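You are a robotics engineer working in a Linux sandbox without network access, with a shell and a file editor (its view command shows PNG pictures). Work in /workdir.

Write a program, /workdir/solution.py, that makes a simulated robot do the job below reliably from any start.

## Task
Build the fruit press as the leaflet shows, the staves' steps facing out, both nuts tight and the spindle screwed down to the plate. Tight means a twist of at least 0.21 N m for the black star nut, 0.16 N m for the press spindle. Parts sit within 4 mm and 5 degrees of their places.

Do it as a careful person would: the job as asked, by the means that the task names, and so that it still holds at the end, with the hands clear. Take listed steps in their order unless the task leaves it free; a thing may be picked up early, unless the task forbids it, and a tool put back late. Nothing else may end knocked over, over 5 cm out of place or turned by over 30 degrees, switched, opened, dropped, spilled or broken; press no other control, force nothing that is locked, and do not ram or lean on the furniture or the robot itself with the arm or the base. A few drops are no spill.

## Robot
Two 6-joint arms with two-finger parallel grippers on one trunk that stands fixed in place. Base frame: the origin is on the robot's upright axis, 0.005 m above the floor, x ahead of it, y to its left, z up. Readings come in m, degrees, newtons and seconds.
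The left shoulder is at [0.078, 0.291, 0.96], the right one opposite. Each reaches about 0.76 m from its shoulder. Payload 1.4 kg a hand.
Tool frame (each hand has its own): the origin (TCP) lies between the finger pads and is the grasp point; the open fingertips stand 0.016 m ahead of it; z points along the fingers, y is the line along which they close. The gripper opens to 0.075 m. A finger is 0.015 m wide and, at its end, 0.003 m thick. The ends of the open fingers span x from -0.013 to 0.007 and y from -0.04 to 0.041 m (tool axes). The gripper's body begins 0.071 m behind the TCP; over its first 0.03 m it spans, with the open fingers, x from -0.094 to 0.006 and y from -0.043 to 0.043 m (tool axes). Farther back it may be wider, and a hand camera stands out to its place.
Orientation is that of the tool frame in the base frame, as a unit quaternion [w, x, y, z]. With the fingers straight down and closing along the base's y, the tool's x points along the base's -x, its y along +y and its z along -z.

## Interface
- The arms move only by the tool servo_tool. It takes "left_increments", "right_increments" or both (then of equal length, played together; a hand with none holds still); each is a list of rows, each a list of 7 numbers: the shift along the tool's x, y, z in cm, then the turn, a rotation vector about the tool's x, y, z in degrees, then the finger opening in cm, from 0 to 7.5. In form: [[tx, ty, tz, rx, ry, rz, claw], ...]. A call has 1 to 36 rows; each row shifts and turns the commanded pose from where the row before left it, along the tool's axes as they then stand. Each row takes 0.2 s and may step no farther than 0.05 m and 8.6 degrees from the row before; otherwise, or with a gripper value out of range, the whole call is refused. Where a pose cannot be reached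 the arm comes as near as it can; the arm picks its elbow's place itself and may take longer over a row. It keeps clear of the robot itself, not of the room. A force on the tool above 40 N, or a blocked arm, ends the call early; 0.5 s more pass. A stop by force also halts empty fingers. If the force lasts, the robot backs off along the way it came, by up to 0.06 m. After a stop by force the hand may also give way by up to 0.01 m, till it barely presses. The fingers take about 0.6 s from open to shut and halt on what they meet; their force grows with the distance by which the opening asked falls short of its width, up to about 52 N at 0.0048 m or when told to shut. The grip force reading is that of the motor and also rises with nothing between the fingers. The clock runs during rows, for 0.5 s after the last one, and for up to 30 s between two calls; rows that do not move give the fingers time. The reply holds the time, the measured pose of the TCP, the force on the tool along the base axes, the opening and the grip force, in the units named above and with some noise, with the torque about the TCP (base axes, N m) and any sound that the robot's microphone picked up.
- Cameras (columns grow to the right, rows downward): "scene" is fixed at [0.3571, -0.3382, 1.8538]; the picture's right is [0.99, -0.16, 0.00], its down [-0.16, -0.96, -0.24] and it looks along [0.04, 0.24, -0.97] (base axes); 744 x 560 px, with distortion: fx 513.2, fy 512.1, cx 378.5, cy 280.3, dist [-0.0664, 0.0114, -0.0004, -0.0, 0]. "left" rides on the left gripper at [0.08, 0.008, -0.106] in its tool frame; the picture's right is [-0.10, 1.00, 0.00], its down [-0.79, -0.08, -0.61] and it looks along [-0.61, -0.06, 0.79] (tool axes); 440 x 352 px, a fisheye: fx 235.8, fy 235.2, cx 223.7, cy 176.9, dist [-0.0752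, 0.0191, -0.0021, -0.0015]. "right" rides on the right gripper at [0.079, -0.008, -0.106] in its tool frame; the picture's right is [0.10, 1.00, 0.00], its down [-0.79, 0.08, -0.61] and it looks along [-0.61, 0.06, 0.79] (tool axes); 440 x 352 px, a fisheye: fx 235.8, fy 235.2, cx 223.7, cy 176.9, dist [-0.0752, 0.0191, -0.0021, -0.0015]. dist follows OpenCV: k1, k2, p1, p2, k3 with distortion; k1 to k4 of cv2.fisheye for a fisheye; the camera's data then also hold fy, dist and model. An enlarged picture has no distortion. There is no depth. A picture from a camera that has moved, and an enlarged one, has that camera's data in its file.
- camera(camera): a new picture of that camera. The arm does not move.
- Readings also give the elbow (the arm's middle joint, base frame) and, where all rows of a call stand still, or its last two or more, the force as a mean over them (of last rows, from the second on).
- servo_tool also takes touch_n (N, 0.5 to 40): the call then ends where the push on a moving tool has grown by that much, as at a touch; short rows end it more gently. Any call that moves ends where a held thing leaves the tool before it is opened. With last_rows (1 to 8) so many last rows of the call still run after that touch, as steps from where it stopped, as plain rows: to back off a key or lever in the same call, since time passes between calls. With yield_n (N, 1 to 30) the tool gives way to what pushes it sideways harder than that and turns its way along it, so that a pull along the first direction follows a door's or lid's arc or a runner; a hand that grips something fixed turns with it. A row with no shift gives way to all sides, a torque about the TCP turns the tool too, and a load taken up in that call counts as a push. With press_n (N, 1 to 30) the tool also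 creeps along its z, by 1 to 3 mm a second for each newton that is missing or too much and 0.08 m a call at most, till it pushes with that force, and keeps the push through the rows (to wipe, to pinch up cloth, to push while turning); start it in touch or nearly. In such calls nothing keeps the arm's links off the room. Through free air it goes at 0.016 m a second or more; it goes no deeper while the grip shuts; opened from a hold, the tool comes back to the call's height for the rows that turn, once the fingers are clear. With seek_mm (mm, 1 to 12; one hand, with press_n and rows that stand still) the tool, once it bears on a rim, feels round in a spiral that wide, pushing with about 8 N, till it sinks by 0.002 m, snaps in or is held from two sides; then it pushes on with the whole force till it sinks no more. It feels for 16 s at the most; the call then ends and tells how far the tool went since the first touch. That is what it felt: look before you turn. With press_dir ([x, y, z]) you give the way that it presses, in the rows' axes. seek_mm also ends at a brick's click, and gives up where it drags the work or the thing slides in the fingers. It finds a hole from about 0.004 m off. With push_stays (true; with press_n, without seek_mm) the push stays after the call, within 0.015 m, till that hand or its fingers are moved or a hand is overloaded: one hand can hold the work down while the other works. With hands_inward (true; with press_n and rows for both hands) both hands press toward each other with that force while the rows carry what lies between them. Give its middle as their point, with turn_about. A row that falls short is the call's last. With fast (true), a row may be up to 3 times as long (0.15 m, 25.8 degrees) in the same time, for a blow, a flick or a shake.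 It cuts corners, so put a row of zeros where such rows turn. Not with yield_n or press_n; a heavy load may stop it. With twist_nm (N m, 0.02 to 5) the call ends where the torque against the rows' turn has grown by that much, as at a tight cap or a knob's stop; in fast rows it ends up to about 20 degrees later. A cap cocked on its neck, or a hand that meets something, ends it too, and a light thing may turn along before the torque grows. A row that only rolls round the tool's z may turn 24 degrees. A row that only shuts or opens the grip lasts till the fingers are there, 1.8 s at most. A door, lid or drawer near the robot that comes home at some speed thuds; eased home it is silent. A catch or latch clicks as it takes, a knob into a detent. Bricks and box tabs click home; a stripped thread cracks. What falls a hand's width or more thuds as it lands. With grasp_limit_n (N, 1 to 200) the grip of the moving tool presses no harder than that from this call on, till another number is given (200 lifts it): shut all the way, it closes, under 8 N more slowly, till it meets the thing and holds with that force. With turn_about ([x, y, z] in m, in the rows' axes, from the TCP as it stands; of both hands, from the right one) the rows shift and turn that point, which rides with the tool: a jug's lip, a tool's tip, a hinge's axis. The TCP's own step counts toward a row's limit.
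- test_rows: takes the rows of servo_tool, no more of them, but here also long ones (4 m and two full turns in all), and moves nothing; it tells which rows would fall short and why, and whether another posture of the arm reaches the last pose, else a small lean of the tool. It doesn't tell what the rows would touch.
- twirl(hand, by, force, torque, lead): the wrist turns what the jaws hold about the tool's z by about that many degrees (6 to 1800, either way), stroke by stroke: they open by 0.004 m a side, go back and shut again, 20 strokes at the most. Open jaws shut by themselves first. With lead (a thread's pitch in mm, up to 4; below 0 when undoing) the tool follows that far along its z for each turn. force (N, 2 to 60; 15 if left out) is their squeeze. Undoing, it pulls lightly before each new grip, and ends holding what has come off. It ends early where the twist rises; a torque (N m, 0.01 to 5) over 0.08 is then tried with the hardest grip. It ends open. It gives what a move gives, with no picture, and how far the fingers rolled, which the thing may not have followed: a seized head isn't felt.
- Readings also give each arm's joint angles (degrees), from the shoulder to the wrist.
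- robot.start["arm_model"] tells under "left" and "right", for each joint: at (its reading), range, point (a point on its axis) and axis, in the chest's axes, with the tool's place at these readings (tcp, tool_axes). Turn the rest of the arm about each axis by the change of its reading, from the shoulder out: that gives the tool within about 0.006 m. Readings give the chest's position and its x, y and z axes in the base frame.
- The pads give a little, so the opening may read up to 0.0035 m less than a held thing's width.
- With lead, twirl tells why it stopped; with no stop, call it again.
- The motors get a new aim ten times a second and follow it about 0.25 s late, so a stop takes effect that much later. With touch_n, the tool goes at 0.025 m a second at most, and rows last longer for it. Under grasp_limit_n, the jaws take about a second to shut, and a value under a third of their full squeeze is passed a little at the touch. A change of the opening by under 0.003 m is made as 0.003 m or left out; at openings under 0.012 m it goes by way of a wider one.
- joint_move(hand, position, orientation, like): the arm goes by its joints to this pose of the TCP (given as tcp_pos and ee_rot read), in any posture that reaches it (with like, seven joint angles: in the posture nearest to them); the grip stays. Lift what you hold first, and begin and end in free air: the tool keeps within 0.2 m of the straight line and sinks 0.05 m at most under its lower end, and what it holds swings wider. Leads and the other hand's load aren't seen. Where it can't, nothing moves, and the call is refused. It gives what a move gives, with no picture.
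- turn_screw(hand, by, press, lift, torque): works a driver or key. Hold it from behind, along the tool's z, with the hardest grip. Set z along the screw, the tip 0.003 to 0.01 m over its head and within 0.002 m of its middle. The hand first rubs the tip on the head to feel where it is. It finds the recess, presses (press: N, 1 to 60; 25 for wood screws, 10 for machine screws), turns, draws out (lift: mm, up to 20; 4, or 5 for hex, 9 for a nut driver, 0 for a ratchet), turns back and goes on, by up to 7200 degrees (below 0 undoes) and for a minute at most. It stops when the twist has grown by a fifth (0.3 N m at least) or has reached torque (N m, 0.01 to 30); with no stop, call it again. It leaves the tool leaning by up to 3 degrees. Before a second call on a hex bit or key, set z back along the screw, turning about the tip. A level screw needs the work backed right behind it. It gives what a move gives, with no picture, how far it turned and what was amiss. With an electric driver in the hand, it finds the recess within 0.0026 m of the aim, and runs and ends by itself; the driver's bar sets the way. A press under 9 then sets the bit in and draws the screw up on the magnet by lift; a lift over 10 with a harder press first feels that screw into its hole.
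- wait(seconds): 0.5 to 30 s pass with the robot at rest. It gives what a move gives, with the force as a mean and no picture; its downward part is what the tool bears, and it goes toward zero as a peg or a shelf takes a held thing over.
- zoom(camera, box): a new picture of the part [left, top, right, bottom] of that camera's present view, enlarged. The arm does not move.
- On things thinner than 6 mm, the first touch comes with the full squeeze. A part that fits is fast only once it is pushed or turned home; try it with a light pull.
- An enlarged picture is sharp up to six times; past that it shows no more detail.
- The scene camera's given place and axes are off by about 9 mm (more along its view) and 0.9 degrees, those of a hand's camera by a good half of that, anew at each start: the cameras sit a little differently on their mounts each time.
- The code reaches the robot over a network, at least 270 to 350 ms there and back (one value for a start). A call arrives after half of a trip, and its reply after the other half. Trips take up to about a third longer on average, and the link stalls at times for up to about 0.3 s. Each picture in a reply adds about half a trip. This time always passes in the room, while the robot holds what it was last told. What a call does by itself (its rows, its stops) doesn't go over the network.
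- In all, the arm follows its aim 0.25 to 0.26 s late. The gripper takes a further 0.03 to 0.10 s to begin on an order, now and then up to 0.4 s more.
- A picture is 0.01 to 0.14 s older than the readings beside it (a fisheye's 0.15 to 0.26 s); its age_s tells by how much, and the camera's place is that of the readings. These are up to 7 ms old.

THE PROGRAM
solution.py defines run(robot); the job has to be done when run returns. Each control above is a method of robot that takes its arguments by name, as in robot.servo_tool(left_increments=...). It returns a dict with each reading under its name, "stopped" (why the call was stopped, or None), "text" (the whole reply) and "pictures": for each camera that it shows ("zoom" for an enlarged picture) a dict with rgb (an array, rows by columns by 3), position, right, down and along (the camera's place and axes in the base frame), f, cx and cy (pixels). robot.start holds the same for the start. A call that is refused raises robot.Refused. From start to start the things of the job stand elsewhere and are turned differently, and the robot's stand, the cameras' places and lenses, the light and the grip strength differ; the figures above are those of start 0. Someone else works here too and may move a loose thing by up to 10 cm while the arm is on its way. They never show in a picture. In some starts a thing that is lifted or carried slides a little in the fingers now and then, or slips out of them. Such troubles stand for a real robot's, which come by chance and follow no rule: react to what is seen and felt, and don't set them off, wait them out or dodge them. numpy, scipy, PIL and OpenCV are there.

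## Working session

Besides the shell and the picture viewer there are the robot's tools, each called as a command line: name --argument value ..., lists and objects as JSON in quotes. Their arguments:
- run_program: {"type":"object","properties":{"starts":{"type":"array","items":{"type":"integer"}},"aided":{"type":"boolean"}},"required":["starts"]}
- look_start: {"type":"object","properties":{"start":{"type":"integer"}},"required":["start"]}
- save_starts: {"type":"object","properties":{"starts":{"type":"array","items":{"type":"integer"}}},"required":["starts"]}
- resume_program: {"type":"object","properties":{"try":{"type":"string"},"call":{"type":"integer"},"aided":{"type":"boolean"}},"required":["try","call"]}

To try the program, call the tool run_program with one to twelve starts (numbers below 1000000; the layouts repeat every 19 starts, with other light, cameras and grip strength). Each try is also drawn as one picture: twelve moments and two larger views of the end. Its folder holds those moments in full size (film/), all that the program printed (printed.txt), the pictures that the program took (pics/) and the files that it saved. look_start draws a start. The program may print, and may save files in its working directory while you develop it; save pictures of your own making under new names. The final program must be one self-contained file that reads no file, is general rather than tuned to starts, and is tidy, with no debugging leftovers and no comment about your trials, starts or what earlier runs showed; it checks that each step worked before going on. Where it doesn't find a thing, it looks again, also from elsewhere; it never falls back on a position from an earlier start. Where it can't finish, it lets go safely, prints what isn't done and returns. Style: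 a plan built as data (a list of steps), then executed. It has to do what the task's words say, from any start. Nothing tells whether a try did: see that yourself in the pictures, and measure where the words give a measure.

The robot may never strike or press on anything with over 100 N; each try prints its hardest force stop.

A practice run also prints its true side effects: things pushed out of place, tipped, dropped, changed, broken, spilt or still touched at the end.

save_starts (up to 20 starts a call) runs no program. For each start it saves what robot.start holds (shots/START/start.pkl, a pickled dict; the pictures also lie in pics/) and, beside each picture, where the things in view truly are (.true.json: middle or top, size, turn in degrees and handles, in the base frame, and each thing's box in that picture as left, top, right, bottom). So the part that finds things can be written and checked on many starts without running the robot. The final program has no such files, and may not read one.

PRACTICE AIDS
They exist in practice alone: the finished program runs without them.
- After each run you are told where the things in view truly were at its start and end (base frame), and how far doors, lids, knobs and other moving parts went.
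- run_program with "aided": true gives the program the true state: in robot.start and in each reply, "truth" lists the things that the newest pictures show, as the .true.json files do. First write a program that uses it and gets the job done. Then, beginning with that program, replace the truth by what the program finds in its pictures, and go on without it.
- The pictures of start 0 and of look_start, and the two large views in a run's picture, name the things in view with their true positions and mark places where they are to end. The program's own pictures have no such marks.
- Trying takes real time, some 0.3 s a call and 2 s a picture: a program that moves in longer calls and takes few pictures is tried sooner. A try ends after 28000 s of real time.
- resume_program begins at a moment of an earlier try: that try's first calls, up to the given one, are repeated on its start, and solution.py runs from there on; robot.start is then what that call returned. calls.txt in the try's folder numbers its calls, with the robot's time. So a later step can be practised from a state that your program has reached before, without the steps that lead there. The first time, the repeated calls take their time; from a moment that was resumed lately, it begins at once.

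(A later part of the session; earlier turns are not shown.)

```bash
cd /workdir && cat -n src/i_skills.py
```

```text
     1	
     2	
     3	# ---------------------------------------------------------------- handling the parts
     4	
     5	def holding(arm, T):
     6	    """The tool's pose when what it holds has the pose T."""
     7	    return T @ inv(arm.held.local)
     8	
     9	
    10	def roomiest_opening(world, arm, thing, T, width):
    11	    """How far to open the fingers round a thing so that they stay clear of both it and its neighbours."""
    12	    others = [other for other in world.things if other not in (thing, world.table)]
    13	    q = arm.solve(np.array([T, shifted(T, 0.02 * Z)]))
    14	    gaps = np.minimum(np.array([12, 9, 7, 5, 3, 1.8]) * MM, (WIDE_OPEN - width) / 2)
    15	    return width + 2 * max(gaps, key=lambda gap: min(gap, clearance(arm, q, others, width + 2 * gap).min() + 0.001) + gap / 5)
    16	
    17	
    18	def flat_axes(T):
    19	    """Level axes, the second of which is the line along which the fingers close."""
    20	    closing = unit(T[:3, 1] * (1, 1, 0))
    21	    return np.array([np.cross(closing, Z), closing, Z]).T
    22	
    23	
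    24	def grasps_that_fit(arm, kind):
    25	    """The grasps that the fingers' present opening allows."""
    26	    return (kind.widths - 0.0045 < arm.width) & (arm.width < kind.widths + 0.003) & (arm.width > 0.0012) & (kind.costs < PASSING)
    27	
    28	
    29	def reach_for(world, arm, thing, number):
    30	    """Bring the open fingers round a thing, for one of its grasps."""
    31	    grasp, width = thing.kind.grasps[number], thing.kind.widths[number]
    32	    if room(thing.skin(), [Shadow(world.other(arm))], enough=0.1) < 0.08:
    33	        world.make_way(world.other(arm))
    34	    arm.grip(roomiest_opening(world, arm, thing, thing.T @ grasp, width))
    35	    world.move(arm, arm.solve(shifted(thing.T @ grasp, 0.04 * Z)))
    36	    for again in (True, False):
    37	        if not see(world, arm, thing):
    38	            raise Mistaken(f"the {thing.kind.name} lies otherwise than it seemed")
    39	        axes, gap = flat_axes(thing.T @ grasp), (arm.opening - width) / 2 / MM
    40	        arm.settle(shifted(thing.T @ grasp, 0.03 * Z), tolerance((3, gap / 3, 8), 2, axes))
    41	        arm.glide(shifted(thing.T @ grasp, 0.002 * Z))
    42	        world.look([arm.eye], [thing], 0.004)
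    43	        if arm.settle(thing.T @ grasp, tolerance((2, 1.3, 1.6), 2, axes)) < 4.5 or not again:
    44	            break
    45	        arm.glide(shifted(thing.T @ grasp, 0.04 * Z), learn=False)  # a finger has landed on something
    46	
    47	
    48	def see(world, arm, thing, mm=2, degrees=5):
    49	    """Find a loose thing again near where it is believed to be; gives whether it lies the way that was believed."""
    50	    eyes = [arm.eye, world.eye]
    51	    world.may_have_moved(thing, mm, degrees)
    52	    quality = world.look(eyes, [thing], max((4 + 1.5 * mm) * MM, 1.5 * world.belief.doubt(arm.eye.frame, world.level)), 1 + mm)
    53	    if world.turned_round(eyes, thing) or (quality < SEEN_FIT[0] and world.propped_up(eyes, thing, quality)):
    54	        return False
    55	    if quality < (POOR_FIT if arm.flopped(arm.q) > 0.8 else SEEN_FIT[0]):  # glare can spoil the view from one side
    56	        world.forget(thing)
    57	        raise Trouble(f"the {thing.kind.name} is not where it was expected")
    58	    world.keep_on_table(thing)
    59	    COMPARE(world, [thing])  # DEV
    60	    return not (thing.kind in HOOPS and world.lugs_elsewhere(eyes, thing))
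    61	
    62	
    63	def take_hold(world, arm, thing, skew=0.7):
    64	    """Shut the fingers on a thing, which then rides with the tool; one that stood askew turns to lie flat on the pads."""
    65	    kind, opening = thing.kind, arm.opening
    66	    arm.grip(0, kind.squeeze)
    67	    offs = inv(arm.tool.T) @ thing.T @ kind.grasps
    68	    misfit = norm(offs[:, :3, 3], axis=1) + 0.015 * norm(offs[:, :3, :3] - np.eye(3), axis=(1, 2)) + ~grasps_that_fit(arm, kind)
    69	    number = misfit.argmin()
    70	    LOG("  gripped", kind.name, number, kind.widths[number] / MM, arm.width / MM, misfit[number])  # DEV
    71	    if misfit[number] > 0.05:
    72	        arm.grip(opening)
    73	        if arm.flopped(arm.q) > 0.8 and thing.parent is world.level:  # not for the first time: find it afresh
    74	            arm.lift(0.06)
    75	            world.forget(thing)
    76	        raise Trouble(f"the fingers did not close properly on the {kind.name}")
    77	    off = twist(offs[number]) * (1, 0, 1, 0, 1, 0)
    78	    thing.parent, thing.local, arm.held = arm.tool, pose(off[:3], off[3:]) @ inv(kind.grasps[number]), thing
    79	    world.belief.reset(thing, (1.5, 0.4, 1.5), (skew, 3, skew), arm.tool.T)
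    80	
    81	
    82	def pick_up(world, arm, thing, number):
    83	    reach_for(world, arm, thing, number)
    84	    take_hold(world, arm, thing, 0.7 + 2 * min(thing.kind.costs[number], 2))
    85	    thing.place = None
    86	    arm.lift()
    87	    inspect(world, arm, [arm.eye, world.eye], [thing], 0.008)
    88	    COMPARE(world, [thing])  # DEV
    89	    LOG("  in hand", twist(thing.local @ thing.kind.grasps[number]) / np.repeat([MM, DEG], 3))  # DEV
    90	
    91	
    92	def inspect(world, arm, eyes, bodies, reach, slide=1.0, regions=None):
    93	    """See how the held thing sits in the fingers, allowing for ever larger slides."""
    94	    before, best = world.belief.save(), (0, None)
    95	    for slide, reach, tries in ((slide, reach, 2), (5, 0.016, 8), (14, 0.025, 20)):
    96	        world.belief.loosen(arm.held, min(slide, 6) * np.array([1.5, 0.2, 1.5]), slide * np.array([0.5, 3, 0.5]), arm.tool.T)
    97	        best = max(best, (world.look(eyes, bodies, reach, tries, regions), world.belief.save()), key=first)
    98	        world.belief.restore(before)
    99	        if best[0] > FAIR_FIT:
   100	            break
   101	    if best[0] < POOR_FIT:
   102	        raise Trouble(f"the {arm.held.kind.name} does not sit in the fingers")
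   103	    world.belief.restore(best[1])
   104	
   105	
   106	def let_go(world, arm, T, parent):
   107	    """Open the fingers, taking the held thing to be at T from now on."""
   108	    thing = arm.held
   109	    opening = roomiest_opening(world, arm, thing, arm.tool.T, arm.width + 0.001)
   110	    thing.put(T, parent)
   111	    arm.held = None
   112	    arm.relax()
   113	    arm.grip(opening)
   114	    world.belief.reset(thing, 0.5, 0)
   115	
   116	
   117	def put_down(world, arm, wish=None, shun=None):
   118	    thing, T = arm.held, place_aside(world, arm, wish, shun)
   119	    world.move(arm, arm.solve(holding(arm, shifted(T, 0.04 * Z))))
   120	    with contextlib.suppress(Trouble):
   121	        inspect(world, arm, [arm.eye, world.eye], [thing], 0.008)
   122	    if not can_hold_at(world, arm, [T]):
   123	        raise Trouble(f"the {thing.kind.name} has slid in the fingers")
   124	    arm.glide(holding(arm, shifted(T, 0.01 * Z)))
   125	    arm.settle(holding(arm, shifted(T, 0.008 * Z)), tolerance(4, (1, 1, 3)), thing.local[:3, 3])
   126	    arm.glide(shifted(arm.tool.T, (T[2, 3] - thing.T[2, 3] - 0.007) * Z), 0.003, learn=False)
   127	    let_go(world, arm, shifted(T, (thing.T - T)[:3, 3] * (1, 1, 0)), world.level)
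   128	    arm.lift()
   129	    see(world, arm, thing)
   130	
   131	
   132	def can_hold_at(world, arm, places):
   133	    """Whether the hand can bring the held part to some poses, as it now sits in the fingers."""
   134	    q = arm.solve(holding(arm, np.array(places)))
   135	    return in_range(q) and clearance(arm, q, world.obstacles(arm), arm.width).min() > -0.004
   136	
   137	
   138	def set_down_here(world, arm):
   139	    """Lower the held part onto whatever lies beneath it, and let go."""
   140	    thing, drops = arm.held, np.arange(0, 0.3, 0.002)
   141	    gaps = room(thing.skin() - drops[:, None, None] * Z, world.obstacles(arm))
   142	    arm.glide(shifted(arm.tool.T, -drops[np.argmax(gaps < min(gaps[0], 0) - 0.002)] * Z), 0.004, learn=False)
   143	    let_go(world, arm, thing.T, world.level)
   144	
   145	
   146	def easiest_grasp(world, thing):
   147	    """The arm and the number of the grasp."""
   148	    costs = pick_costs(world, thing)
   149	    if costs.min() == np.inf:
   150	        raise Trouble(f"no hand can get at the {thing.kind.name}")
   151	    k, number = np.unravel_index(costs.argmin(), costs.shape)
   152	    return world.arms[k], number
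   153	
   154	
   155	def set_aside(world, thing, shun):
   156	    """Move a loose part away from some points."""
   157	    arm, number = easiest_grasp(world, thing)
   158	    thing.vacated.append(thing.T[:3, 3])
   159	    pick_up(world, arm, thing, number)
   160	    put_down(world, arm, shun=shun)
   161	
   162	
   163	def take(world, kind, goals, moves, bias):
   164	    """Get a part in hand so that it can go to one of the goals, and make the moves there; gives the last carry."""
   165	    def plan_for(parts):
   166	        return plan_carry(world, parts, goals, moves, bias)
   167	
   168	    for _ in range(8):
   169	        if not world.loose(kind):
   170	            raise Hopeless(f"no {kind.name} is to be seen")
   171	        carry = plan_for(world.loose(kind))
   172	        if carry is None:
   173	            free_part(world, min(world.loose(kind), key=lambda thing: world.reach(thing.centre())), plan_for)
   174	            continue
   175	        with contextlib.suppress(Mistaken):
   176	            pick_up(world, carry.arm, carry.thing, carry.grasp)
   177	            if carry.goal is not None and can_hold_at(world, carry.arm, [UPRIGHT, *moves] @ carry.to):
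   178	                return carry
   179	            if carry.goal is not None:
   180	                same_lean = np.arange(len(kind.grasps)) % len(LEANS) == carry.grasp % len(LEANS)
   181	                bias = bias + 1.5 * np.concatenate([same_lean * (arm is carry.arm) for arm in world.arms])
   182	            put_down(world, carry.arm, carry.to if carry.goal is None else None)
   183	    raise Trouble(f"the {kind.name} does not come to hand")
   184	
   185	
   186	def fetch(world, kind, places, shifts, bias=0.0):
   187	    """Bring a part to the first of some shifts from one of its places, held so that it can go to all of them."""
   188	    bias = bias + np.tile(np.where(kind.costs < MAKESHIFT, 0, np.inf), 2)
   189	    carry = take(world, kind, world.base.T @ places, [pose(world.base.T[:3, :3] @ shift) for shift in shifts], bias)
   190	    carry.thing.place = Frame(places[carry.goal], world.base)
   191	    fitting = Fitting(world, carry.arm, carry.thing)
   192	    fitting.come(fitting.tool_at(shifts[0]))
   193	    if world.turned_round(fitting.eyes, carry.thing):
   194	        raise Mistaken(f"the {kind.name} is held the wrong way round")
   195	    return fitting
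   196	
   197	
   198	class Fitting:
   199	    """A hand at work on a part at its place on the press, watched by all cameras."""
   200	
   201	    def __init__(self, world, arm, thing):
   202	        self.world, self.arm, self.thing, self.off = world, arm, thing, thing.off
   203	        self.eyes = [arm.eye, world.eye]
   204	
   205	    def come(self, T, postures=()):
   206	        world, arm = self.world, self.arm
   207	        world.move(arm, arm.solve(T))
   208	        self.eyes = world.watch(arm, self.thing.T[:3, 3] - 0.02 * Z, postures)
   209	        world.belief.loosen(world.base, (0.3, 0.3, 0), (0, 0, 0.1))
   210	        self.look(0.008)
   211	
   212	    def tool_at(self, shift):
   213	        return holding(self.arm, self.world.base.T @ shifted(self.thing.place.local, shift))
   214	
   215	    def look(self, reach, slide=1.0):
   216	        thing, world = self.thing, self.world
   217	        near = np.vstack([thing.kind.skin * (1.1, 1.1, 0.9), thing.kind.skin - 0.025 * Z, 0.045 * np.array([X, Y, -X, -Y])])
   218	        regions = [near[near[:, 0] * side > 0.03] for side in (-1, 1)] if thing.kind is BAR else [near]
   219	        regions = [apply(thing.T, points) for points in regions]
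   220	        bodies = [thing, *(world.fitted(BAR) if thing.kind is SPINDLE else [world.base])]
   221	        if self.arm.held:
   222	            inspect(world, self.arm, self.eyes, bodies, reach, slide, regions)
   223	        elif world.look(self.eyes, bodies, reach, 3, regions) < POOR_FIT:
   224	            raise Trouble(f"the {thing.kind.name} is not where it should be")
   225	        if thing.kind is STAVE and abs(self.off()[2]) < 0.008:  # this deep, its foot can only be in the pocket
   226	            world.belief.observe(world.belief.link(thing, world.base)[:2], -self.off()[:2], 0.0015)
   227	        LOG("  seen", self.off() / np.repeat([MM, DEG], 3), world.belief.doubt(thing, bodies[1]) / MM)  # DEV
   228	        COMPARE(world, [thing])  # DEV
   229	
   230	    def line_up(self, height, mm, degrees):
   231	        """Hold the part just over a height, so that a dip of the shoulder alone brings it there in line."""
   232	        arm, place = self.arm, self.thing.place.T
   233	        if not can_hold_at(self.world, arm, [place, shifted(place, (height + 0.008) * Z)]):
   234	            raise Trouble(f"the {self.thing.kind.name} has slid in the fingers")
   235	        if norm(self.off()[:2]) > 0.012 or norm(self.off()[3:]) > 6 * DEG:
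   236	            arm.glide(self.tool_at(max(self.off()[2], height + 0.02) * Z))
   237	        arm.glide(self.tool_at((height + 0.008) * Z))
   238	        for attempt in range(4):
   239	            foot = self.thing.local[:3, 3]
   240	            way, lift = arm.swing(foot)
   241	            weight = tolerance((mm, mm, 2.5), degrees, np.array([X, Y, way]).T)
   242	            over = arm.chain(arm.toward(self.tool_at(height * Z)) + 0.005 * lift)[6] @ inv(arm.chain(arm.q)[6]) @ arm.tool.T
   243	            if attempt and norm(weight @ arm.miss(over, foot)) < 1.5:
   244	                break
   245	            arm.settle(over, weight, foot)
   246	            self.look(0.003, 0.1)
   247	
   248	    def dip(self, height):
   249	        """Lower the part to a height with the shoulder alone, which keeps it from wandering."""
   250	        for extra in (0.002, 0.006):
   251	            if self.off()[2] > height + 0.002:
   252	                lift = self.arm.swing(self.thing.local[:3, 3])[1]
   253	                self.arm.follow(self.arm.q - np.linspace(0.002, self.off()[2] - height + extra, 7)[:, None] * lift, learn=False)
   254	                LOG("  dipped", self.off() / np.repeat([MM, DEG], 3))  # DEV
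   255	
   256	    def work_down(self, height):
   257	        """Lower the part to a height, circling a little where it catches; gives whether it got there."""
   258	        caught = 0
   259	        while caught < 4:
   260	            before = self.off()[2]
   261	            self.arm.glide(self.tool_at(max(before - 0.02, height - 0.002 - 0.003 * caught) * Z), 0.003, False, 0.0018 * caught)
   262	            LOG("  pushed", caught, self.off() / np.repeat([MM, DEG], 3))  # DEV
   263	            self.look(0.006)
   264	            if self.off()[2] < height + 0.0028:
   265	                return True
   266	            caught = caught + 1 if self.off()[2] > before - 0.005 else 0
   267	        return False
   268	
   269	    def lower(self, gates, degrees, end=0.0):
   270	        """Bring the part down through some narrow gates, each a height and the play there (mm)."""
   271	        for _ in range(5):
   272	            for height, mm in gates:
   273	                self.line_up(height * MM, mm, degrees)
   274	                self.dip(max((height - 7) * MM, end))
   275	            if self.work_down(end):
   276	                return
   277	            self.arm.glide(self.tool_at((gates[0][0] + 15) * MM * Z), 0.004, False)
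   278	            self.look(0.008)
   279	        raise Trouble(f"the {self.thing.kind.name} does not go into its place")
   280	
   281	    def release(self, height=0.0):
   282	        world, thing, off = self.world, self.thing, self.off()
   283	        let_go(world, self.arm, thing.place.T @ yawed(off[5], (*off[:2], height)), world.base)
   284	        world.belief.reset(thing, 1, (1, 1, 2))
   285	
   286	    def leave(self):
   287	        """Set the part right within its play and let go of it; take it again if it doesn't stay so."""
   288	        arm, thing = self.arm, self.thing
   289	        for again in (True, True, False):
   290	            for _ in range(3):
   291	                if norm(self.off()[:2]) > 0.0016 or not thing.sits_well(3.5, 2.5):
   292	                    arm.settle(self.tool_at(0.0012 * Z), tolerance((0.8, 0.8, 1.2), 1.2), thing.local[:3, 3], 5)
   293	                    self.look(0.003, 0.3)
   294	            self.release()
   295	            self.look(0.005)
   296	            if thing.sits_well(2.8, 3.5) or not again:
   297	                break
   298	            take_hold(self.world, arm, thing)
   299	            self.look(0.005)
   300	        arm.lift()
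   301	        if not thing.sits_well():
   302	            raise Trouble(f"the {thing.kind.name} does not sit well")
   303	
   304	
   305	def free_places_of(world, step):
   306	    taken = [thing.place.local[:3, 3] for thing in world.fitted(step.kind)]
   307	    return np.array([T for T in step.places if all(norm(place - T[:3, 3]) > 0.03 for place in taken)])
   308	
   309	
   310	def push_back(world, thing):
   311	    """Set a part right without lifting it."""
   312	    arm, number = easiest_grasp(world, thing)
   313	    reach_for(world, arm, thing, number)
   314	    take_hold(world, arm, thing)
   315	    fitting = Fitting(world, arm, thing)
   316	    fitting.look(0.005)
   317	    fitting.leave()
   318	
   319	
   320	def insert(world, step, bias=0.0):
   321	    """Lower a part into its place; one that has shifted under later parts is only pushed back."""
   322	    shifted_ones = [thing for thing in world.loose(step.kind) if thing.place and thing.sits_well(15, 20)]
   323	    if shifted_ones and any(world.fitted(later) for later in list(world.steps)[list(world.steps).index(step.kind) + 1:]):
   324	        return push_back(world, shifted_ones[0])
   325	    fitting = fetch(world, step.kind, free_places_of(world, step), [(step.gates[0][0] + 25) * MM * Z], bias)
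   326	    fitting.lower(step.gates, step.degrees)
   327	    return fitting.leave()
   328	
   329	
   330	def insert_stave(world, step):
   331	    bring_base_near(world)
   332	    costs = filling_costs(world, STAVE, world.base.T @ free_places_of(world, step), LIFT)
   333	    insert(world, step, costs[:, None] - costs.min())
   334	
   335	
   336	def slide_in(world, step):
   337	    """Set the part down before its place and push it in."""
   338	    if filling_costs(world, step.kind, world.base.T @ step.places[:1], []).min() > 3 and not world.fitted(STAVE):
   339	        bring_base_near(world)
   340	    before = -0.024 * Y
   341	    fitting = fetch(world, step.kind, step.places, [before + 0.04 * Z, before])
   342	    arm = fitting.arm
   343	    arm.glide(fitting.tool_at(before + 0.006 * Z))
   344	    arm.settle(fitting.tool_at(before + 0.003 * Z), tolerance(2, 2), fitting.thing.local[:3, 3])
   345	    for push in (0.002, 0.004, 0.006, 0.008):
   346	        arm.glide(fitting.tool_at(push * (Y - Z)), 0.003, learn=False)
   347	        fitting.look(0.005)
   348	        if norm(fitting.off()[:3]) < 0.0028:
   349	            break
   350	    fitting.leave()
```

```bash
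cd /workdir && cat -n src/k_reach.py
```

```text
     1	
     2	
     3	# ---------------------------------------------------------------- parts that the hands can't get at
     4	
     5	RAKES = [*itertools.product(HOOPS, (13, 15, 17, 18)),
     6	         *itertools.product([PLATE], (4, 7, 10, 12, len(PLATE.grasps) // 2 + 4, len(PLATE.grasps) // 2 + 8))]
     7	
     8	
     9	def bring_base_near(world):
    10	    if pull := plan_base_shift(world, free_places_of(world, world.steps[STAVE])):
    11	        pull_base(world, *pull)
    12	
    13	
    14	def pull_base(world, shift, crowd):
    15	    """Clear the way and pull the base nearer, in short strokes."""
    16	    base, parts = world.base, movable(world)
    17	    k, number = divmod(pulling_costs(world, shift, parts).argmin(), len(BASE.grasps))
    18	    arm, strokes = world.arms[k], 1 + int(norm(shift) / 0.055)
    19	    q = arm.solve(poses(grid((0, 0.5, 1), (0, 0.04)) @ [shift, Z], np.eye(3)) @ base.T @ BASE.grasps[number])
    20	    for thing in sorted(parts, key=lambda thing: world.reach(thing.centre())):
    21	        if thing in crowd or clearance(arm, q, [thing], 0.045).min() < 0.004:
    22	            set_aside(world, thing, [(base.T @ BASE.grasps[number])[:3, 3] + shift])
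    23	    world.make_way(world.other(arm))
    24	    for _ in range(strokes):
    25	        reach_for(world, arm, base, number)
    26	        tug(world, arm, shift / strokes)
    27	
    28	
    29	def tug(world, arm, shift):
    30	    """Pinch the base, pull with no more force than it takes, and let go."""
    31	    base, opening, goal = world.base, arm.opening, shifted(arm.tool.T, shift)
    32	    arm.grip(0)
    33	    for force in range(2, 25, 3):
    34	        rest = (goal - arm.tool.T)[:3, 3] @ unit(shift)
    35	        LOG("  pull", force, rest / MM, arm.width / MM, arm.miss(goal, (0, 0, 0)) / np.repeat([MM, DEG], 3))  # DEV
    36	        if rest < 0.004 or not grasps_that_fit(arm, BASE).any():
    37	            break
    38	        path = arm.toward(np.array([shifted(goal, -back * unit(shift)) for back in np.linspace(rest, 0.001, 16)]))
    39	        arm.follow(path, False, np.array([arm.strain(force * unit(shift), (0, 0, 0), q) for q in path]))
    40	    base.put(shifted(base.T, (shift + (arm.tool.T - goal)[:3, 3]) * (1, 1, 0)), world.level)
    41	    arm.relax()
    42	    arm.grip(opening)
    43	    arm.lift()
    44	    see(world, arm, base, 6, 5)
    45	
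    46	
    47	def drag(world, thing, plan):
    48	    """Lower the shut fingers or what they hold behind a part, and draw it over the table."""
    49	    arm, before = plan.arm, thing.centre()
    50	    world.make_way(world.other(arm))
    51	    arm.grip(0)
    52	    world.move(arm, arm.solve(shifted(plan.start, plan.rise)))
    53	    if arm.held:
    54	        inspect(world, arm, [arm.eye, world.eye], [arm.held], 0.008)
    55	    see(world, arm, thing)
    56	    start = shifted(plan.start, thing.centre() - before)
    57	    arm.settle(shifted(start, plan.rise - 0.015 * Z), tolerance((1.5, 1.5, 4), 5), plan.hook, 5)
    58	    arm.glide(start, 0.004)
    59	    arm.settle(start, tolerance((4, 4, 1.5), 6), plan.hook, 3)
    60	    end = shifted(start, plan.slack + plan.shift)
    61	    arm.glide(shifted(end, -0.005 * Z), 0.003, learn=False)
    62	    thing.put(shifted(thing.T, plan.shift), world.level)
    63	    arm.glide(shifted(end, -0.02 * unit(plan.shift)), 0.003, learn=False)
    64	    arm.lift(plan.rise[2])
    65	    see(world, arm, thing, 9, 15)
    66	
    67	
    68	def drag_near(world, thing, arms, limit):
    69	    """Drag a part, while there is a way that costs less than `limit`; gives whether it can then be picked up."""
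    70	    for _ in range(4):
    71	        rake = arms[0].held
    72	        plan = plan_drag(world, thing, slides(world, thing), arms, rake and rake.kind, rake and rake.local)
    73	        if plan is None or plan.cost > limit:
    74	            return False
    75	        drag(world, thing, plan)
    76	        if pick_costs(world, thing).min() < np.inf:
    77	            return True
    78	    return False
    79	
    80	
    81	def rake_near(world, thing):
    82	    """Draw a far part near with a hoop or with the plate, which may tip it; gives whether there was a way to try."""
    83	    options, tall = slides(world, thing), np.ptp(thing.skin()[:, 2]) > 0.06
    84	    plans = [(plan.cost + kind.costs[number] / 5 + 8 * (tall and kind is PLATE), plan, kind, number) for kind, number in RAKES
    85	             if kind is not thing.kind and world.loose(kind)
    86	             and (plan := plan_drag(world, thing, options, world.arms, kind, inv(kind.grasps[number])))]
    87	    for _, plan, kind, number in sorted(plans, key=first):
    88	        bias = np.full((2, len(kind.grasps)), np.inf)
    89	        bias[world.arms.index(plan.arm), number + len(LEANS) * np.arange(kind.turns)] = 0
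    90	        goals = shifted(plan.start, plan.rise) @ inv(kind.grasps[number]) @ yawed(np.arange(kind.turns) * 2 * np.pi / kind.turns)
    91	        if plan_carry(world, world.loose(kind), goals, [], bias.ravel()):
    92	            take(world, kind, goals, [], bias.ravel())
    93	            drag_near(world, thing, [plan.arm], np.inf)
    94	            put_down(world, plan.arm, shun=[thing.centre()])
    95	            return True
    96	    return False
    97	
    98	
    99	def draw_near(world, thing):
   100	    """Bring a part nearer with the fingers or with another part; gives whether there was a way to try."""
   101	    before, tall = thing.centre(), np.ptp(thing.skin()[:, 2]) > 0.06
   102	    if (not tall and drag_near(world, thing, world.arms, 6)) or rake_near(world, thing):
   103	        return True
   104	    return drag_near(world, thing, world.arms, np.inf) or norm(thing.centre() - before) > 0.01
   105	
   106	
   107	def free_part(world, thing, plan_for):
   108	    """Drag a part nearer if it can't be picked up; move what else keeps `plan_for` from finding a carry."""
   109	    near = pick_costs(world, thing).min() < np.inf
   110	    gaps = {other: cdist(other.skin(), thing.skin()).min() for kind in world.steps for other in world.loose(kind) if other is not thing}
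   111	    for other in sorted(gaps, key=gaps.get):
   112	        if (near or pick_costs(world, thing, without=[other]).min() < 6) and pick_costs(world, other).min() < np.inf:
   113	            world.things.remove(other)
   114	            carry = plan_for([thing])
   115	            world.things.append(other)
   116	            if carry:
   117	                return set_aside(world, other, [thing.centre(), carry.to[:3, 3]])
   118	    if draw_near(world, thing):
   119	        return None
   120	    for other in sorted((other for other in gaps if gaps[other] < 0.12), key=gaps.get):
   121	        if pick_costs(world, other).min() < np.inf:
   122	            return set_aside(world, other, [thing.centre()])
   123	        if draw_near(world, other):
   124	            return None
   125	    world.forget(thing)
   126	    raise Hopeless(f"no hand can bring the {thing.kind.name} to its place")
```

```bash
cd /workdir && cat -n src/f_plan.py
```

```text
     1	
     2	
     3	# ---------------------------------------------------------------- planning
     4	
     5	class Thing(Frame):
     6	    """Something in the room."""
     7	
     8	    def __init__(self, kind, T, parent):
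     9	        super().__init__(T, None, kind.mesh)
    10	        self.kind, self.place, self.tight, self.vacated = kind, None, False, []
    11	        self.put(T, parent)
    12	
    13	    def off(self):
    14	        """How far a part is from its place on the press, in the axes of that place."""
    15	        return twist(inv(self.place.T) @ self.T)
    16	
    17	    def sits_well(self, mm=4.0, degrees=5.0, thread=0.0):
    18	        off = self.off()
    19	        off[2] -= np.clip(off[2], 0, thread * MM)
    20	        return norm(off[:3]) < mm * MM and norm(off[3:] * (1, 1, self.kind.turns < 8)) < degrees * DEG
    21	
    22	    def skin(self):
    23	        return apply(self.T, self.kind.skin)
    24	
    25	    def centre(self):
    26	        return apply(self.T, self.mesh.centre)
    27	
    28	    def distance(self, points, within):
    29	        """The distance of points from the thing, where that is less than `within`."""
    30	        near = cdist([self.centre()], points)[0] < self.mesh.radius + within
    31	        distance = within.copy()
    32	        if near.any():
    33	            distance[near] = self.kind.distance(apply(inv(self.T), points[near]))
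    34	        return distance
    35	
    36	
    37	def room(points, obstacles, radius=0.0, enough=0.03):
    38	    """The least gap between the obstacles and each set of balls."""
    39	    radius = np.broadcast_to(radius, points.shape[:-1]).ravel()
    40	    distance = within = radius + enough
    41	    for obstacle in obstacles:
    42	        distance = np.minimum(distance, obstacle.distance(points.reshape(-1, 3), within))
    43	    return (distance - radius).reshape(points.shape[:-1]).min(-1)
    44	
    45	
    46	def clearance(arm, q, obstacles, opening=None):
    47	    """The least gap round an arm in each posture: with what it holds, or empty at another opening."""
    48	    chain = arm.chain(q)
    49	    gap = room(arm.balls(chain, max(arm.width, arm.opening) if opening is None else opening), obstacles, BALL_RADIUS)
    50	    if opening is None and arm.held:
    51	        gap = np.minimum(gap, room(apply(chain[6] @ arm.held.local, arm.held.kind.skin), obstacles))
    52	    return gap
    53	
    54	
    55	def displaced(arm, q, shift):
    56	    """A posture with the tool shifted, and otherwise much the same."""
    57	    for _ in range(6):
    58	        chain = arm.chain(q)
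    59	        J = jacobian(chain, chain[6, :3, 3]) * np.repeat([1, 0.1], 3)[:, None]
    60	        q = np.clip(q + np.linalg.solve(J.T @ J + 4e-4 * np.eye(6), shift @ J[:3] / 6), *(JOINT_RANGE + [[3 * DEG], [-3 * DEG]]))
    61	    return q
    62	
    63	
    64	def route(arm, goal, obstacles):
    65	    """Waypoints in joint space that keep clear of the obstacles, or None."""
    66	    ends = np.array([arm.q, goal])
    67	    tight = np.minimum(clearance(arm, ends, obstacles), 0.022) - 0.002
    68	    if tight[1] < -0.006:
    69	        return None
    70	    span = np.array([0.5, 0.5, 0.4, 0.24, 0.17, 0.1])
    71	    nodes = [*ends, *[displaced(arm, q, h * Z) for q in (*ends, ends.mean(0)) for h in (0.04, 0.09, 0.16, 0.26)]]
    72	    rng = np.random.default_rng(0)
    73	    for extra, slope, wide in ((0, 0.2, 0.02), (0, 0.03, 0.02), (40, 0.03, 0.016), (40, 0, 0.008)):
    74	        nodes += [nodes[k % 14] + rng.normal(0, 18 * DEG, 6) for k in range(extra)]
    75	        nodes += [displaced(arm, arm.q, np.r_[aside, h]) for aside in rng.uniform(-0.15, 0.15, (extra // 2, 2)) for h in (0, 0.16)]
    76	        points = np.array([q for k, q in enumerate(nodes) if k < 2 or (in_range(q) and clearance(arm, q, obstacles) > 0.008)])
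    77	        cost = cdist(points * span, points * span) + 0.05
    78	        known = set()
    79	        while True:
    80	            length, before = dijkstra(cost, indices=1, return_predecessors=True)
    81	            if length[0] > 100:
    82	                break
    83	            way = [0]
    84	            while way[-1] != 1:
    85	                way.append(before[way[-1]])
    86	            legs = [leg for leg in zip(way, way[1:]) if leg not in known]
    87	            if not legs:
    88	                return points[way[1:]]
    89	            a, b = legs[0]
    90	            q = np.linspace(points[a], points[b], int(cost[a, b] / 0.012))
    91	            needed = np.minimum((tight + slope * cdist(q * span, ends * span)).min(1), wide)
    92	            if (clearance(arm, q, obstacles) < needed).any():
    93	                cost[a, b] = cost[b, a] = 1000
    94	            known.add((a, b))
    95	    return None
    96	
    97	
    98	def viewpoints(arm, target, obstacles, distances, rolls=(0,)):
    99	    """Free postures from which the hand's camera sees a point beside its fingers, and where the camera then is."""
   100	    heading, slant, distance, roll = grid(np.arange(0, 360, 15) * DEG, np.arange(10, 75, 12) * DEG, distances, rolls).T
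   101	    sight = tool_axes(heading, slant, roll * DEG)
   102	    place = target - sight[:, :, 2] * distance[:, None]
   103	    q = arm.solve(poses(place, sight @ rot(14 * DEG * Y)) @ pose(-arm.eye.frame.local[:3, 3]))
   104	    easy = np.flatnonzero(awkwardness(q) < 0.8)
   105	    free = easy[clearance(arm, q[easy], obstacles, WIDE_OPEN) > 0.025]
   106	    return q[free], place[free]
   107	
   108	
   109	KEY_BALLS = (BALL_LINK == 6) & ((BALL_PLACE[:, 2] > 0.014) | (BALL_PLACE[:, 0] > 0.08) | (BALL_PLACE[:, 2] < -0.17))
   110	LIFT, LEAST_GAP = [pose(0.04 * Z)], 0.0012
   111	Carry = namedtuple("Carry", "thing arm grasp to goal")
   112	
   113	
   114	def rough_costs(world, kind, places):
   115	    """For each place of a part, the cost of each grasp with each arm, heeding only the joints and the table."""
   116	    if len(places) > 60:
   117	        return np.vstack([rough_costs(world, kind, some) for some in np.array_split(places, 2)])
   118	    tools = places[:, None] @ kind.grasps
   119	    costs = np.full((len(places), 2, len(kind.grasps)), np.inf)
   120	    down = tools[..., 2, 2] < 0.2
   121	    for k, arm in enumerate(world.arms):
   122	        costs[:, k][down] = awkwardness(arm.solve(tools[down]))
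   123	    some = np.isfinite(costs).any(1)
   124	    low = np.zeros(some.shape, bool)
   125	    low[some] = room(apply(tools[some], BALL_PLACE[KEY_BALLS]), [world.table], BALL_RADIUS[KEY_BALLS]) < 0
   126	    return np.where(low[:, None], np.inf, costs + kind.costs)
   127	
   128	
   129	def true_costs(world, kind, place, rough, gap, moves, obstacles, care=1.0):
   130	    """The costs at one place, with the fingers `gap` off the part and room for the given moves from there."""
   131	    costs = np.full(rough.shape, np.inf)
   132	    others = [thing for thing in obstacles if thing is not world.table]
   133	    for k, arm in enumerate(world.arms):
   134	        some = np.flatnonzero(np.isfinite(rough[k]))
   135	        q = arm.solve(np.array([UPRIGHT, *moves])[:, None] @ place @ kind.grasps[some])
   136	        cost = care * awkwardness(q).max(0) + kind.costs[some] + 2 * np.maximum(arm.flopped(q[0]) - 1, 0)
   137	        some, q, cost = some[cost < np.inf], q[:, cost < np.inf], cost[cost < np.inf]
   138	        balls = arm.balls(arm.chain(q), np.minimum(kind.widths[some] + 2 * gap, WIDE_OPEN))
   139	        spare = room(balls, others, BALL_RADIUS, 0.01).min(0)
   140	        rising = balls[0] + np.array([0, 0.015, 0.035])[:, None, None, None] * Z * bool(moves)
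   141	        clear = room(rising, [world.table, Thing(kind, place, None)], BALL_RADIUS, 0.001).min(0) > 0
   142	        costs[k, some] = np.where(clear & (spare > 0), cost + 2 * (1 - spare / 0.01) ** 2, np.inf)
   143	    return costs
   144	
   145	
   146	def free_places(world, kind, obstacles, rests):
   147	    """Poses in which a part can be put down for a while: on the table or, if it is broad, on top of the rack."""
   148	    spots = apply(world.table.T, grid(np.arange(-0.32, 0.1, 0.015), np.arange(-0.56, 0.57, 0.015), [0.0]))
   149	    reach = cdist(spots[:, :2], [arm.root.T[:2, 3] for arm in world.arms]).min(1)
   150	    others = [thing for thing in obstacles if thing is not world.table]
   151	    spare = room(spots[:, None] + 0.01 * Z, others, enough=0.13)
   152	    spare = np.minimum(spare, apply(inv(world.table.T), spots)[:, 0] + 0.36)
   153	    chosen = []
   154	    for k in np.argsort(np.abs(reach - 0.42) / 4 - spare):
   155	        if 0.25 < reach[k] < 0.68 and spare[k] > 0.035 and all(norm(spots[k] - spot) > 0.04 for spot in chosen):
   156	            chosen.append(spots[k])
   157	    turns = np.array([T for rest in rests for T in kind.yaws(rest, (22.5 if kind.turns == 2 else 45) * DEG)])
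   158	    places = np.array([shifted(turns, spot) for spot in chosen[:50]]).reshape(-1, 4, 4)
   159	    skins = apply(places, kind.skin)
   160	    on_top = (np.abs(apply(inv(world.table.T), skins)[..., :2]) < (0.35, 0.62)).all((1, 2))
   161	    places = places[on_top & (room(skins, others) > 0.012)]
   162	    for rack in world.loose(RACK) if kind in (*HOOPS, PLATE) else ():
   163	        high = np.vstack([rack.T @ shifted(turns[turns[:, 2, 2] > 0.9999], (x, 0, 0.025)) for x in (-0.055, -0.03, 0, 0.03, 0.055)])
   164	        places = np.vstack([places, high[room(apply(high, kind.skin), [thing for thing in others if thing is not rack]) > 0.012]])
   165	    return places
   166	
   167	
   168	def unsteadiness(world, kind, places):
   169	    """A cost for putting a part down near the table's edge, or other than in its usual resting pose."""
   170	    alike = np.abs(places[:, None, 2, 2] - np.array(kind.rests)[:, 2, 2]) < 1e-3
   171	    inward = (inv(world.table.T) @ places)[:, 0, 3] + 0.36
   172	    return 8.0 - 3 * alike[:, 0] - 5 * alike.any(1) + 8 * np.maximum(0.13 - inward, 0)
   173	
   174	
   175	def place_aside(world, arm, wish=None, shun=None):
   176	    """Where to put the held part down: as wished if the hand can, else where it is handy and far from the points `shun`."""
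   177	    kind, obstacles = arm.held.kind, world.obstacles(arm)
   178	
   179	    def postures(places):
   180	        return arm.solve(np.array([places, shifted(places, 0.04 * Z)]) @ inv(arm.held.local))
   181	
   182	    def possible(place):
   183	        q = postures(place)
   184	        return awkwardness(q).max() < np.inf and clearance(arm, q, obstacles, min(arm.width + 0.016, WIDE_OPEN)).min() > -0.0015
   185	
   186	    if wish is not None and possible(wish):
   187	        return wish
   188	    hanging = pose(turn=tool_axes(0, 20 * DEG)) @ arm.held.local
   189	    hanging[2, 3] -= min(apply(hanging, kind.skin)[:, 2].min(), -0.02)
   190	    places = free_places(world, kind, obstacles, [*kind.rests[:3], hanging])
   191	    costs = 3 * unsteadiness(world, kind, places) + np.minimum(rough_costs(world, kind, places), 6).min(2).mean(1)
   192	    if shun is not None:
   193	        costs += 40 * np.maximum(0.3 - cdist(places[:, :3, 3], shun).min(1), 0)
   194	    costs += 12 * sum(norm(places[:, :3, 3] - spot, axis=1) < 0.07 for spot in arm.held.vacated)
   195	    places = (places[:, None] @ yawed(np.arange(kind.turns) * 2 * np.pi / kind.turns)).reshape(-1, 4, 4)
   196	    costs = np.repeat(costs, kind.turns) + awkwardness(postures(places)).max(0)
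   197	    for place in filter(possible, places[np.argsort(costs)[:1500]]):
   198	        return place
   199	    raise Blocked(f"there is no room to put the {kind.name} down")
   200	
   201	
   202	def pick_costs(world, thing, shift=0.0, without=()):
   203	    """The cost of picking a part up with each arm and grasp, were it shifted or were some other things gone."""
   204	    T, others = shifted(thing.T, shift), [other for other in world.at_rest() if other not in (thing, *without)]
   205	    return true_costs(world, thing.kind, T, rough_costs(world, thing.kind, T[None])[0], 0.005, LIFT, others)
   206	
   207	
   208	def movable(world):
   209	    """The loose parts that can be picked up, at least once the other loose parts are gone."""
   210	    parts = [thing for kind in world.steps for thing in world.loose(kind)]
   211	    return [thing for thing in parts if pick_costs(world, thing, without=parts).min() < 8]
   212	
   213	
   214	def cheapest(starts, spots, goals):
   215	    """The best way from a start to a goal by up to two spots: its cost, the rows that it uses and its first hold."""
   216	    to_go = [goals.min(0)]
   217	    for _ in range(2 if len(spots) else 0):
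   218	        to_go.append((spots + (spots + to_go[-1]).min(1, keepdims=True)).min(0) + 3)
   219	    totals = starts + np.array(to_go)[:, None]
   220	    hops, start, first_hold = np.unravel_index(totals.argmin(), totals.shape)
   221	    rows, hold = [start], first_hold
   222	    for onward in to_go[:hops][::-1]:
   223	        spot = (spots[:, hold] + (spots + onward).min(1)).argmin()
   224	        hold = (spots[spot] + onward).argmin()
   225	        rows.append(len(starts) + spot)
   226	    return totals.min(), rows + [len(starts) + len(spots) + goals[:, hold].argmin()], first_hold
   227	
   228	
   229	def plan_carry(world, parts, goals, moves, bias=0.0):
   230	    """The first carry on the best way to bring one of some like parts to one of the goals, or None.
   231	
   232	    `moves` lead from a goal to where the hand must also be able to go; `bias` is added to the goals' costs.
   233	    """
   234	    kind, best = parts[0].kind, (np.inf, None)
   235	    rest = [thing for thing in world.things if [thing] != parts]
   236	    for by_table in (False, True):
   237	        places = np.array([*[part.T for part in parts], *(free_places(world, kind, rest, kind.rests[:3]) if by_table else []), *goals])
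   238	        a, b = len(parts), len(places) - len(goals)
   239	        costs, checked = rough_costs(world, kind, places) + 0.3, set()
   240	        flat, unsteady = costs.reshape(len(places), -1), unsteadiness(world, kind, places[a:b])[:, None]
   241	        for _ in range(120):
   242	            total, rows, hold = cheapest(flat[:a], flat[a:b] + unsteady / 2, flat[b:] + bias)
   243	            if total == np.inf:
   244	                break
   245	            if checked.issuperset(rows):
   246	                arm, grasp = divmod(hold, len(kind.grasps))
   247	                carry = Carry(parts[rows[0]], world.arms[arm], grasp, places[rows[1]], rows[1] - b if len(rows) == 2 else None)
   248	                LOG("  plan", kind.name, round(total, 2), rows, carry.arm.hand, grasp, "lean", round(LEANS[grasp % len(LEANS)] / DEG), len(checked))  # DEV
   249	                best = min(best, (total, carry), key=first)
   250	                break
   251	            for row in set(rows) - checked:
   252	                obstacles = [thing for thing in world.things if thing is not parts[row]] if row < a else rest
   253	                gap, ways = (0.005, LIFT) if row < a else (0.012, LIFT) if row < b else (LEAST_GAP, moves)
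   254	                costs[row] = true_costs(world, kind, places[row], costs[row], gap, ways, obstacles, 1 if row < b else 2)
   255	                checked.add(row)
   256	        if best[0] < 4.5:
   257	            break
   258	    return best[1]
   259	
   260	
   261	def filling_costs(world, kind, places, moves):
   262	    """The cost of filling all places, beginning with each: a part that is in can block the way to the next."""
   263	    options = []
   264	    for place, rough in zip(places, rough_costs(world, kind, places)):
   265	        costs = true_costs(world, kind, place, rough, LEAST_GAP, moves, [t for t in world.things if t not in world.loose(kind)])
   266	        option = []
   267	        for arm, cost in zip(world.arms, costs):
   268	            some = np.isfinite(cost) & (kind.costs < MAKESHIFT)
   269	            balls = arm.balls(arm.chain(arm.solve(place @ kind.grasps[some])), kind.widths[some] + 2 * LEAST_GAP)
   270	            spare = [room(balls, [Thing(kind, other, None)] * (other != place).any().item(), BALL_RADIUS, 0.01) for other in places]
   271	            option.append(np.array([cost[some], *spare]))
   272	        options.append(np.hstack(option))
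   273	    count = len(places)
   274	    to_go = np.zeros(2 ** count)
   275	    for filled in range(2 ** count - 2, -1, -1):
   276	        present = np.array([filled >> k & 1 for k in range(count)], bool)
   277	        ways = []
   278	        for k in np.flatnonzero(~present):
   279	            spare = options[k][1:][present].min(0, initial=0.01)
   280	            cost = np.where(spare > 0, options[k][0] + 2 * (1 - spare / 0.01) ** 2, np.inf)
   281	            ways.append(cost.min(initial=50) + to_go[filled | 1 << k])
   282	        to_go[filled] = min(ways)
   283	    return np.array(ways)
   284	
   285	
   286	def pulling_costs(world, shift, parts):
   287	    """The cost of pulling the base with each arm and grasp, by the spout or a post that leads, once some parts are gone."""
   288	    base, leans = world.base, np.resize(LEANS, len(BASE.grasps))
   289	    others = [thing for thing in world.things if thing not in (base, *parts) and thing.kind is not CUP]
   290	    leading = unit(BASE.grasps[:, :2, 3] + (0, 0.02)) @ unit(shift @ base.T[:3, :2]) > np.where(BASE.costs, 0.9, 0.4)
   291	    rough = np.where(leading, rough_costs(world, BASE, base.T[None])[0], np.inf)
   292	    return true_costs(world, BASE, base.T, rough, 0.005, [*LIFT, pose(shift)], others) - leans
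   293	
   294	
   295	def plan_base_shift(world, pockets):
   296	    """A pull on the base that brings staves, pockets or nuts well within reach, and the parts in its way; None if none helps."""
   297	    base, home, everything, parts = world.base, world.base.T, world.things, set(movable(world))
   298	
   299	    def cost(shift):
   300	        swept = [Thing(BASE, shifted(home, part * shift), None) for part in (0.5, 1.1) if shift.any()]
   301	        crowd = [thing for thing in everything if thing.parent is world.level
   302	                 and thing not in (base, world.table) and room(thing.skin(), swept) < min(room(thing.skin(), [base]), 0.005) - 0.001]
   303	        effort = 5 * pulling_costs(world, shift, parts).min() + 1000 * shift @ shift + 3 if shift.any() else 0
   304	        if effort == np.inf or not parts.issuperset(crowd) or apply(inv(world.table.T), base.skin() + shift)[:, 0].min() < -0.39:
   305	            return np.inf, shift, crowd
   306	        base.put(shifted(home, 0.85 * shift), world.level)
   307	        world.things = [thing for thing in everything if thing not in crowd]
   308	        total = effort + 4 * len(crowd) + screwing_cost(world) + filling_costs(world, STAVE, base.T @ pockets, LIFT).min()
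   309	        total += sum(min(pick_costs(world, stave, without=world.loose(STAVE)).min(), 50) for stave in world.loose(STAVE))
   310	        world.things = everything
   311	        base.put(home, world.level)
   312	        LOG("  base shift", shift / MM, total, len(crowd))  # DEV
   313	        return total, shift, crowd
   314	
   315	    now = cost(0 * Z)[0]
   316	    if now < 50:
   317	        return None
   318	    ways = -axis_turn(2, bearing(home[:3, 0]) + np.arange(-120, 121, 20) * DEG)[:, :, 1]
   319	    total, *pull = min((cost(length * way) for length in (0.042, 0.07, 0.1, 0.135) for way in ways), key=first)
   320	    return pull if total < now - 20 else None
   321	
   322	
   323	Drag = namedtuple("Drag", "cost arm hook start rise slack shift")
   324	
   325	
   326	def slides(world, thing):
   327	    """The free, straight slides over the table that bring a part nearer to hand, each with a cost for where it ends."""
   328	    def cost(shift):
   329	        return min(pick_costs(world, thing, shift).min(), 8) + 30 * max(world.reach(thing.centre() + shift) - handy, 0) + 3 * norm(shift)
   330	
   331	    skin, others = thing.skin(), [other for other in world.at_rest() if other not in (thing, world.table)]
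   332	    handy = 0.55 + 1.5 * np.ptp(skin[:, 2])
   333	    least, now, options = min(room(skin, others) - 0.001, 0.005), cost(0 * Z), []
   334	    for way in axis_turn(2, np.arange(0, 360, 10) * DEG)[:, :, 0]:
   335	        shifts, best = np.arange(0.01, 0.165, 0.01)[:, None] * way, now
   336	        for shift in shifts[1:np.cumprod(room(skin + shifts[:, None], others) > least).sum()][::-2][::-1]:
   337	            if (total := cost(shift)) < best - 0.5:
   338	                best = total
   339	                options.append((total, shift))
   340	    return sorted(options, key=first)
   341	
   342	
   343	def hook_poses(world, arm, entry, blade):
   344	    """Ways to set a blade's lowest point behind a part: the tool's axes, that point, its room (mm) behind and aside, and a cost."""
   345	    leans = np.arange(24, 85, 6) if world.reach(entry) > 0.35 else np.arange(-60, 25, 12)
   346	    heading, lean, roll, slack, aside = grid(range(-30, 31, 10), leans, range(-100, 101, 25), (8, 12, 17, 26, 40), (0, -32, 32)).T
   347	    R = tool_axes(bearing(entry - arm.root.T[:3, 3]) + heading * DEG, lean * DEG, roll * DEG)
   348	    return R, blade[(R[:, 2] @ blade.T).argmin(1)], slack, aside, (slack / 20) ** 2 + 2 * (aside != 0)
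   349	
   350	
   351	def loop_poses(arm, entry, way, kind, hold):
   352	    """The same for a hoop that is held by a lug and laid round the part, sloping a little."""
   353	    heading, slope, slack, aside = grid(range(-50, 51, 10), (4, 8, 12, 16, 20), (9, 14, 22, 35, 55, 80), (0, -15, 15, -28, 28)).T
   354	    R = tool_axes(bearing(entry - arm.root.T[:3, 3]) + heading * DEG, np.arctan2(-hold[0, 2], -hold[2, 2]) - slope * DEG)
   355	    wall = apply(hold, kind.mesh.points[:256:4])
   356	    return R, wall[(way @ R @ wall.T).argmin(1)], slack, aside, 15 / slack + slack / 100 + (aside / 25) ** 2 + (heading / 50) ** 2
   357	
   358	
   359	def plan_drag(world, thing, options, arms, kind=None, hold=None):
   360	    """How best to make one of a part's slides with the shut fingers, or with a kind of part held in the pose `hold`; or None."""
   361	    others = [other for other in world.at_rest() if other not in (thing, world.table) and other.kind is not kind]
   362	    blade = apply(hold, np.vstack([kind.mesh.points, kind.skin[:40]])) if kind else PAD[PAD[:, 2] > 0.0155]
   363	    rise = (np.ptp(thing.skin()[:, 2]) + 0.03 if kind in HOOPS else 0.04) * Z
   364	    radii, best = np.r_[BALL_RADIUS, np.zeros(len(blade))], None
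   365	    for (cost, shift), arm in itertools.product(options, arms):
   366	        if best and best.cost < cost + 1.2:
   367	            break
   368	        way = unit(shift)
   369	        line = np.r_[thing.centre()[:2], world.table.T[2, 3] + 0.003] + np.arange(-0.13, 0.13, 0.001)[:, None] * way
   370	        solid = room(line[:, None] + 0.005 * Z, [thing]) < 0
   371	        entry = line[np.flatnonzero(solid[1:] & ~solid[:-1]).max(initial=0)]
   372	        R, hook, slack, aside, total = loop_poses(arm, entry, way, kind, hold) if kind in HOOPS else hook_poses(world, arm, entry, blade)
   373	        high = (R[:, 2] * hook).sum(1) - (R[:, 2] @ blade.T).min(1)
   374	        start = poses(entry + np.c_[aside * MM, -slack * MM, high] @ [np.cross(way, Z), way, Z], R) @ poses(-hook, np.eye(3))
   375	        total += cost + (high / 0.005) ** 2 + np.where(high < 0.011, 0, np.inf)
   376	        order = np.flatnonzero(total + awkwardness(arm.solve(start)) < (best.cost if best else np.inf))
   377	        pull = shift + MM * np.outer(slack[order], way)
   378	        q = arm.solve(np.array([shifted(start[order], by) for by in (rise, rise / 2, *[pull * k / 6 for k in range(7)], pull + rise)]))
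   379	        total[order] += awkwardness(q).max(0)
   380	        rows = np.argsort(total[order])[:(total[order] < (best.cost if best else np.inf)).sum()]
   381	        for some in np.array_split(rows, len(rows) // 100 + 1):
   382	            chain = arm.chain(q[:, some])
   383	            balls = np.concatenate([arm.balls(chain, kind.widths[0] if kind else 0.0), apply(chain[6], blade)], -2)
   384	            free = ((room(balls[:3], [thing], radii, 0.005).min(0) > 0.003)
   385	                    & (room(balls[2], [world.table], radii + 0.008 * (radii > 0.01), 0.005) > -0.001))
   386	            free[free] = room(balls[:, free], others, radii, 0.005).min(0) > 0.003
   387	            steps = np.arange(0, 0.09 if kind in HOOPS else 0.03, 0.001)
   388	            touches = ((k, room(each + steps[:, None, None] * way, [thing], radii) < 0) for k, each in zip(order[some[free]], balls[2, free]))
   389	            k, touch = next((option for option in touches if option[1].any()), (None, None))
   390	            if k is not None:
   391	                best = Drag(total[k], arm, hook[k], start[k], rise, steps[touch.argmax()] * way, shift)
   392	                LOG("  drag", arm.hand, kind and kind.name, total[k], cost, shift / MM, high[k] / MM, slack[k], aside[k], arm.solve(start[k]) / DEG)  # DEV
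   393	                break
   394	    return best
```

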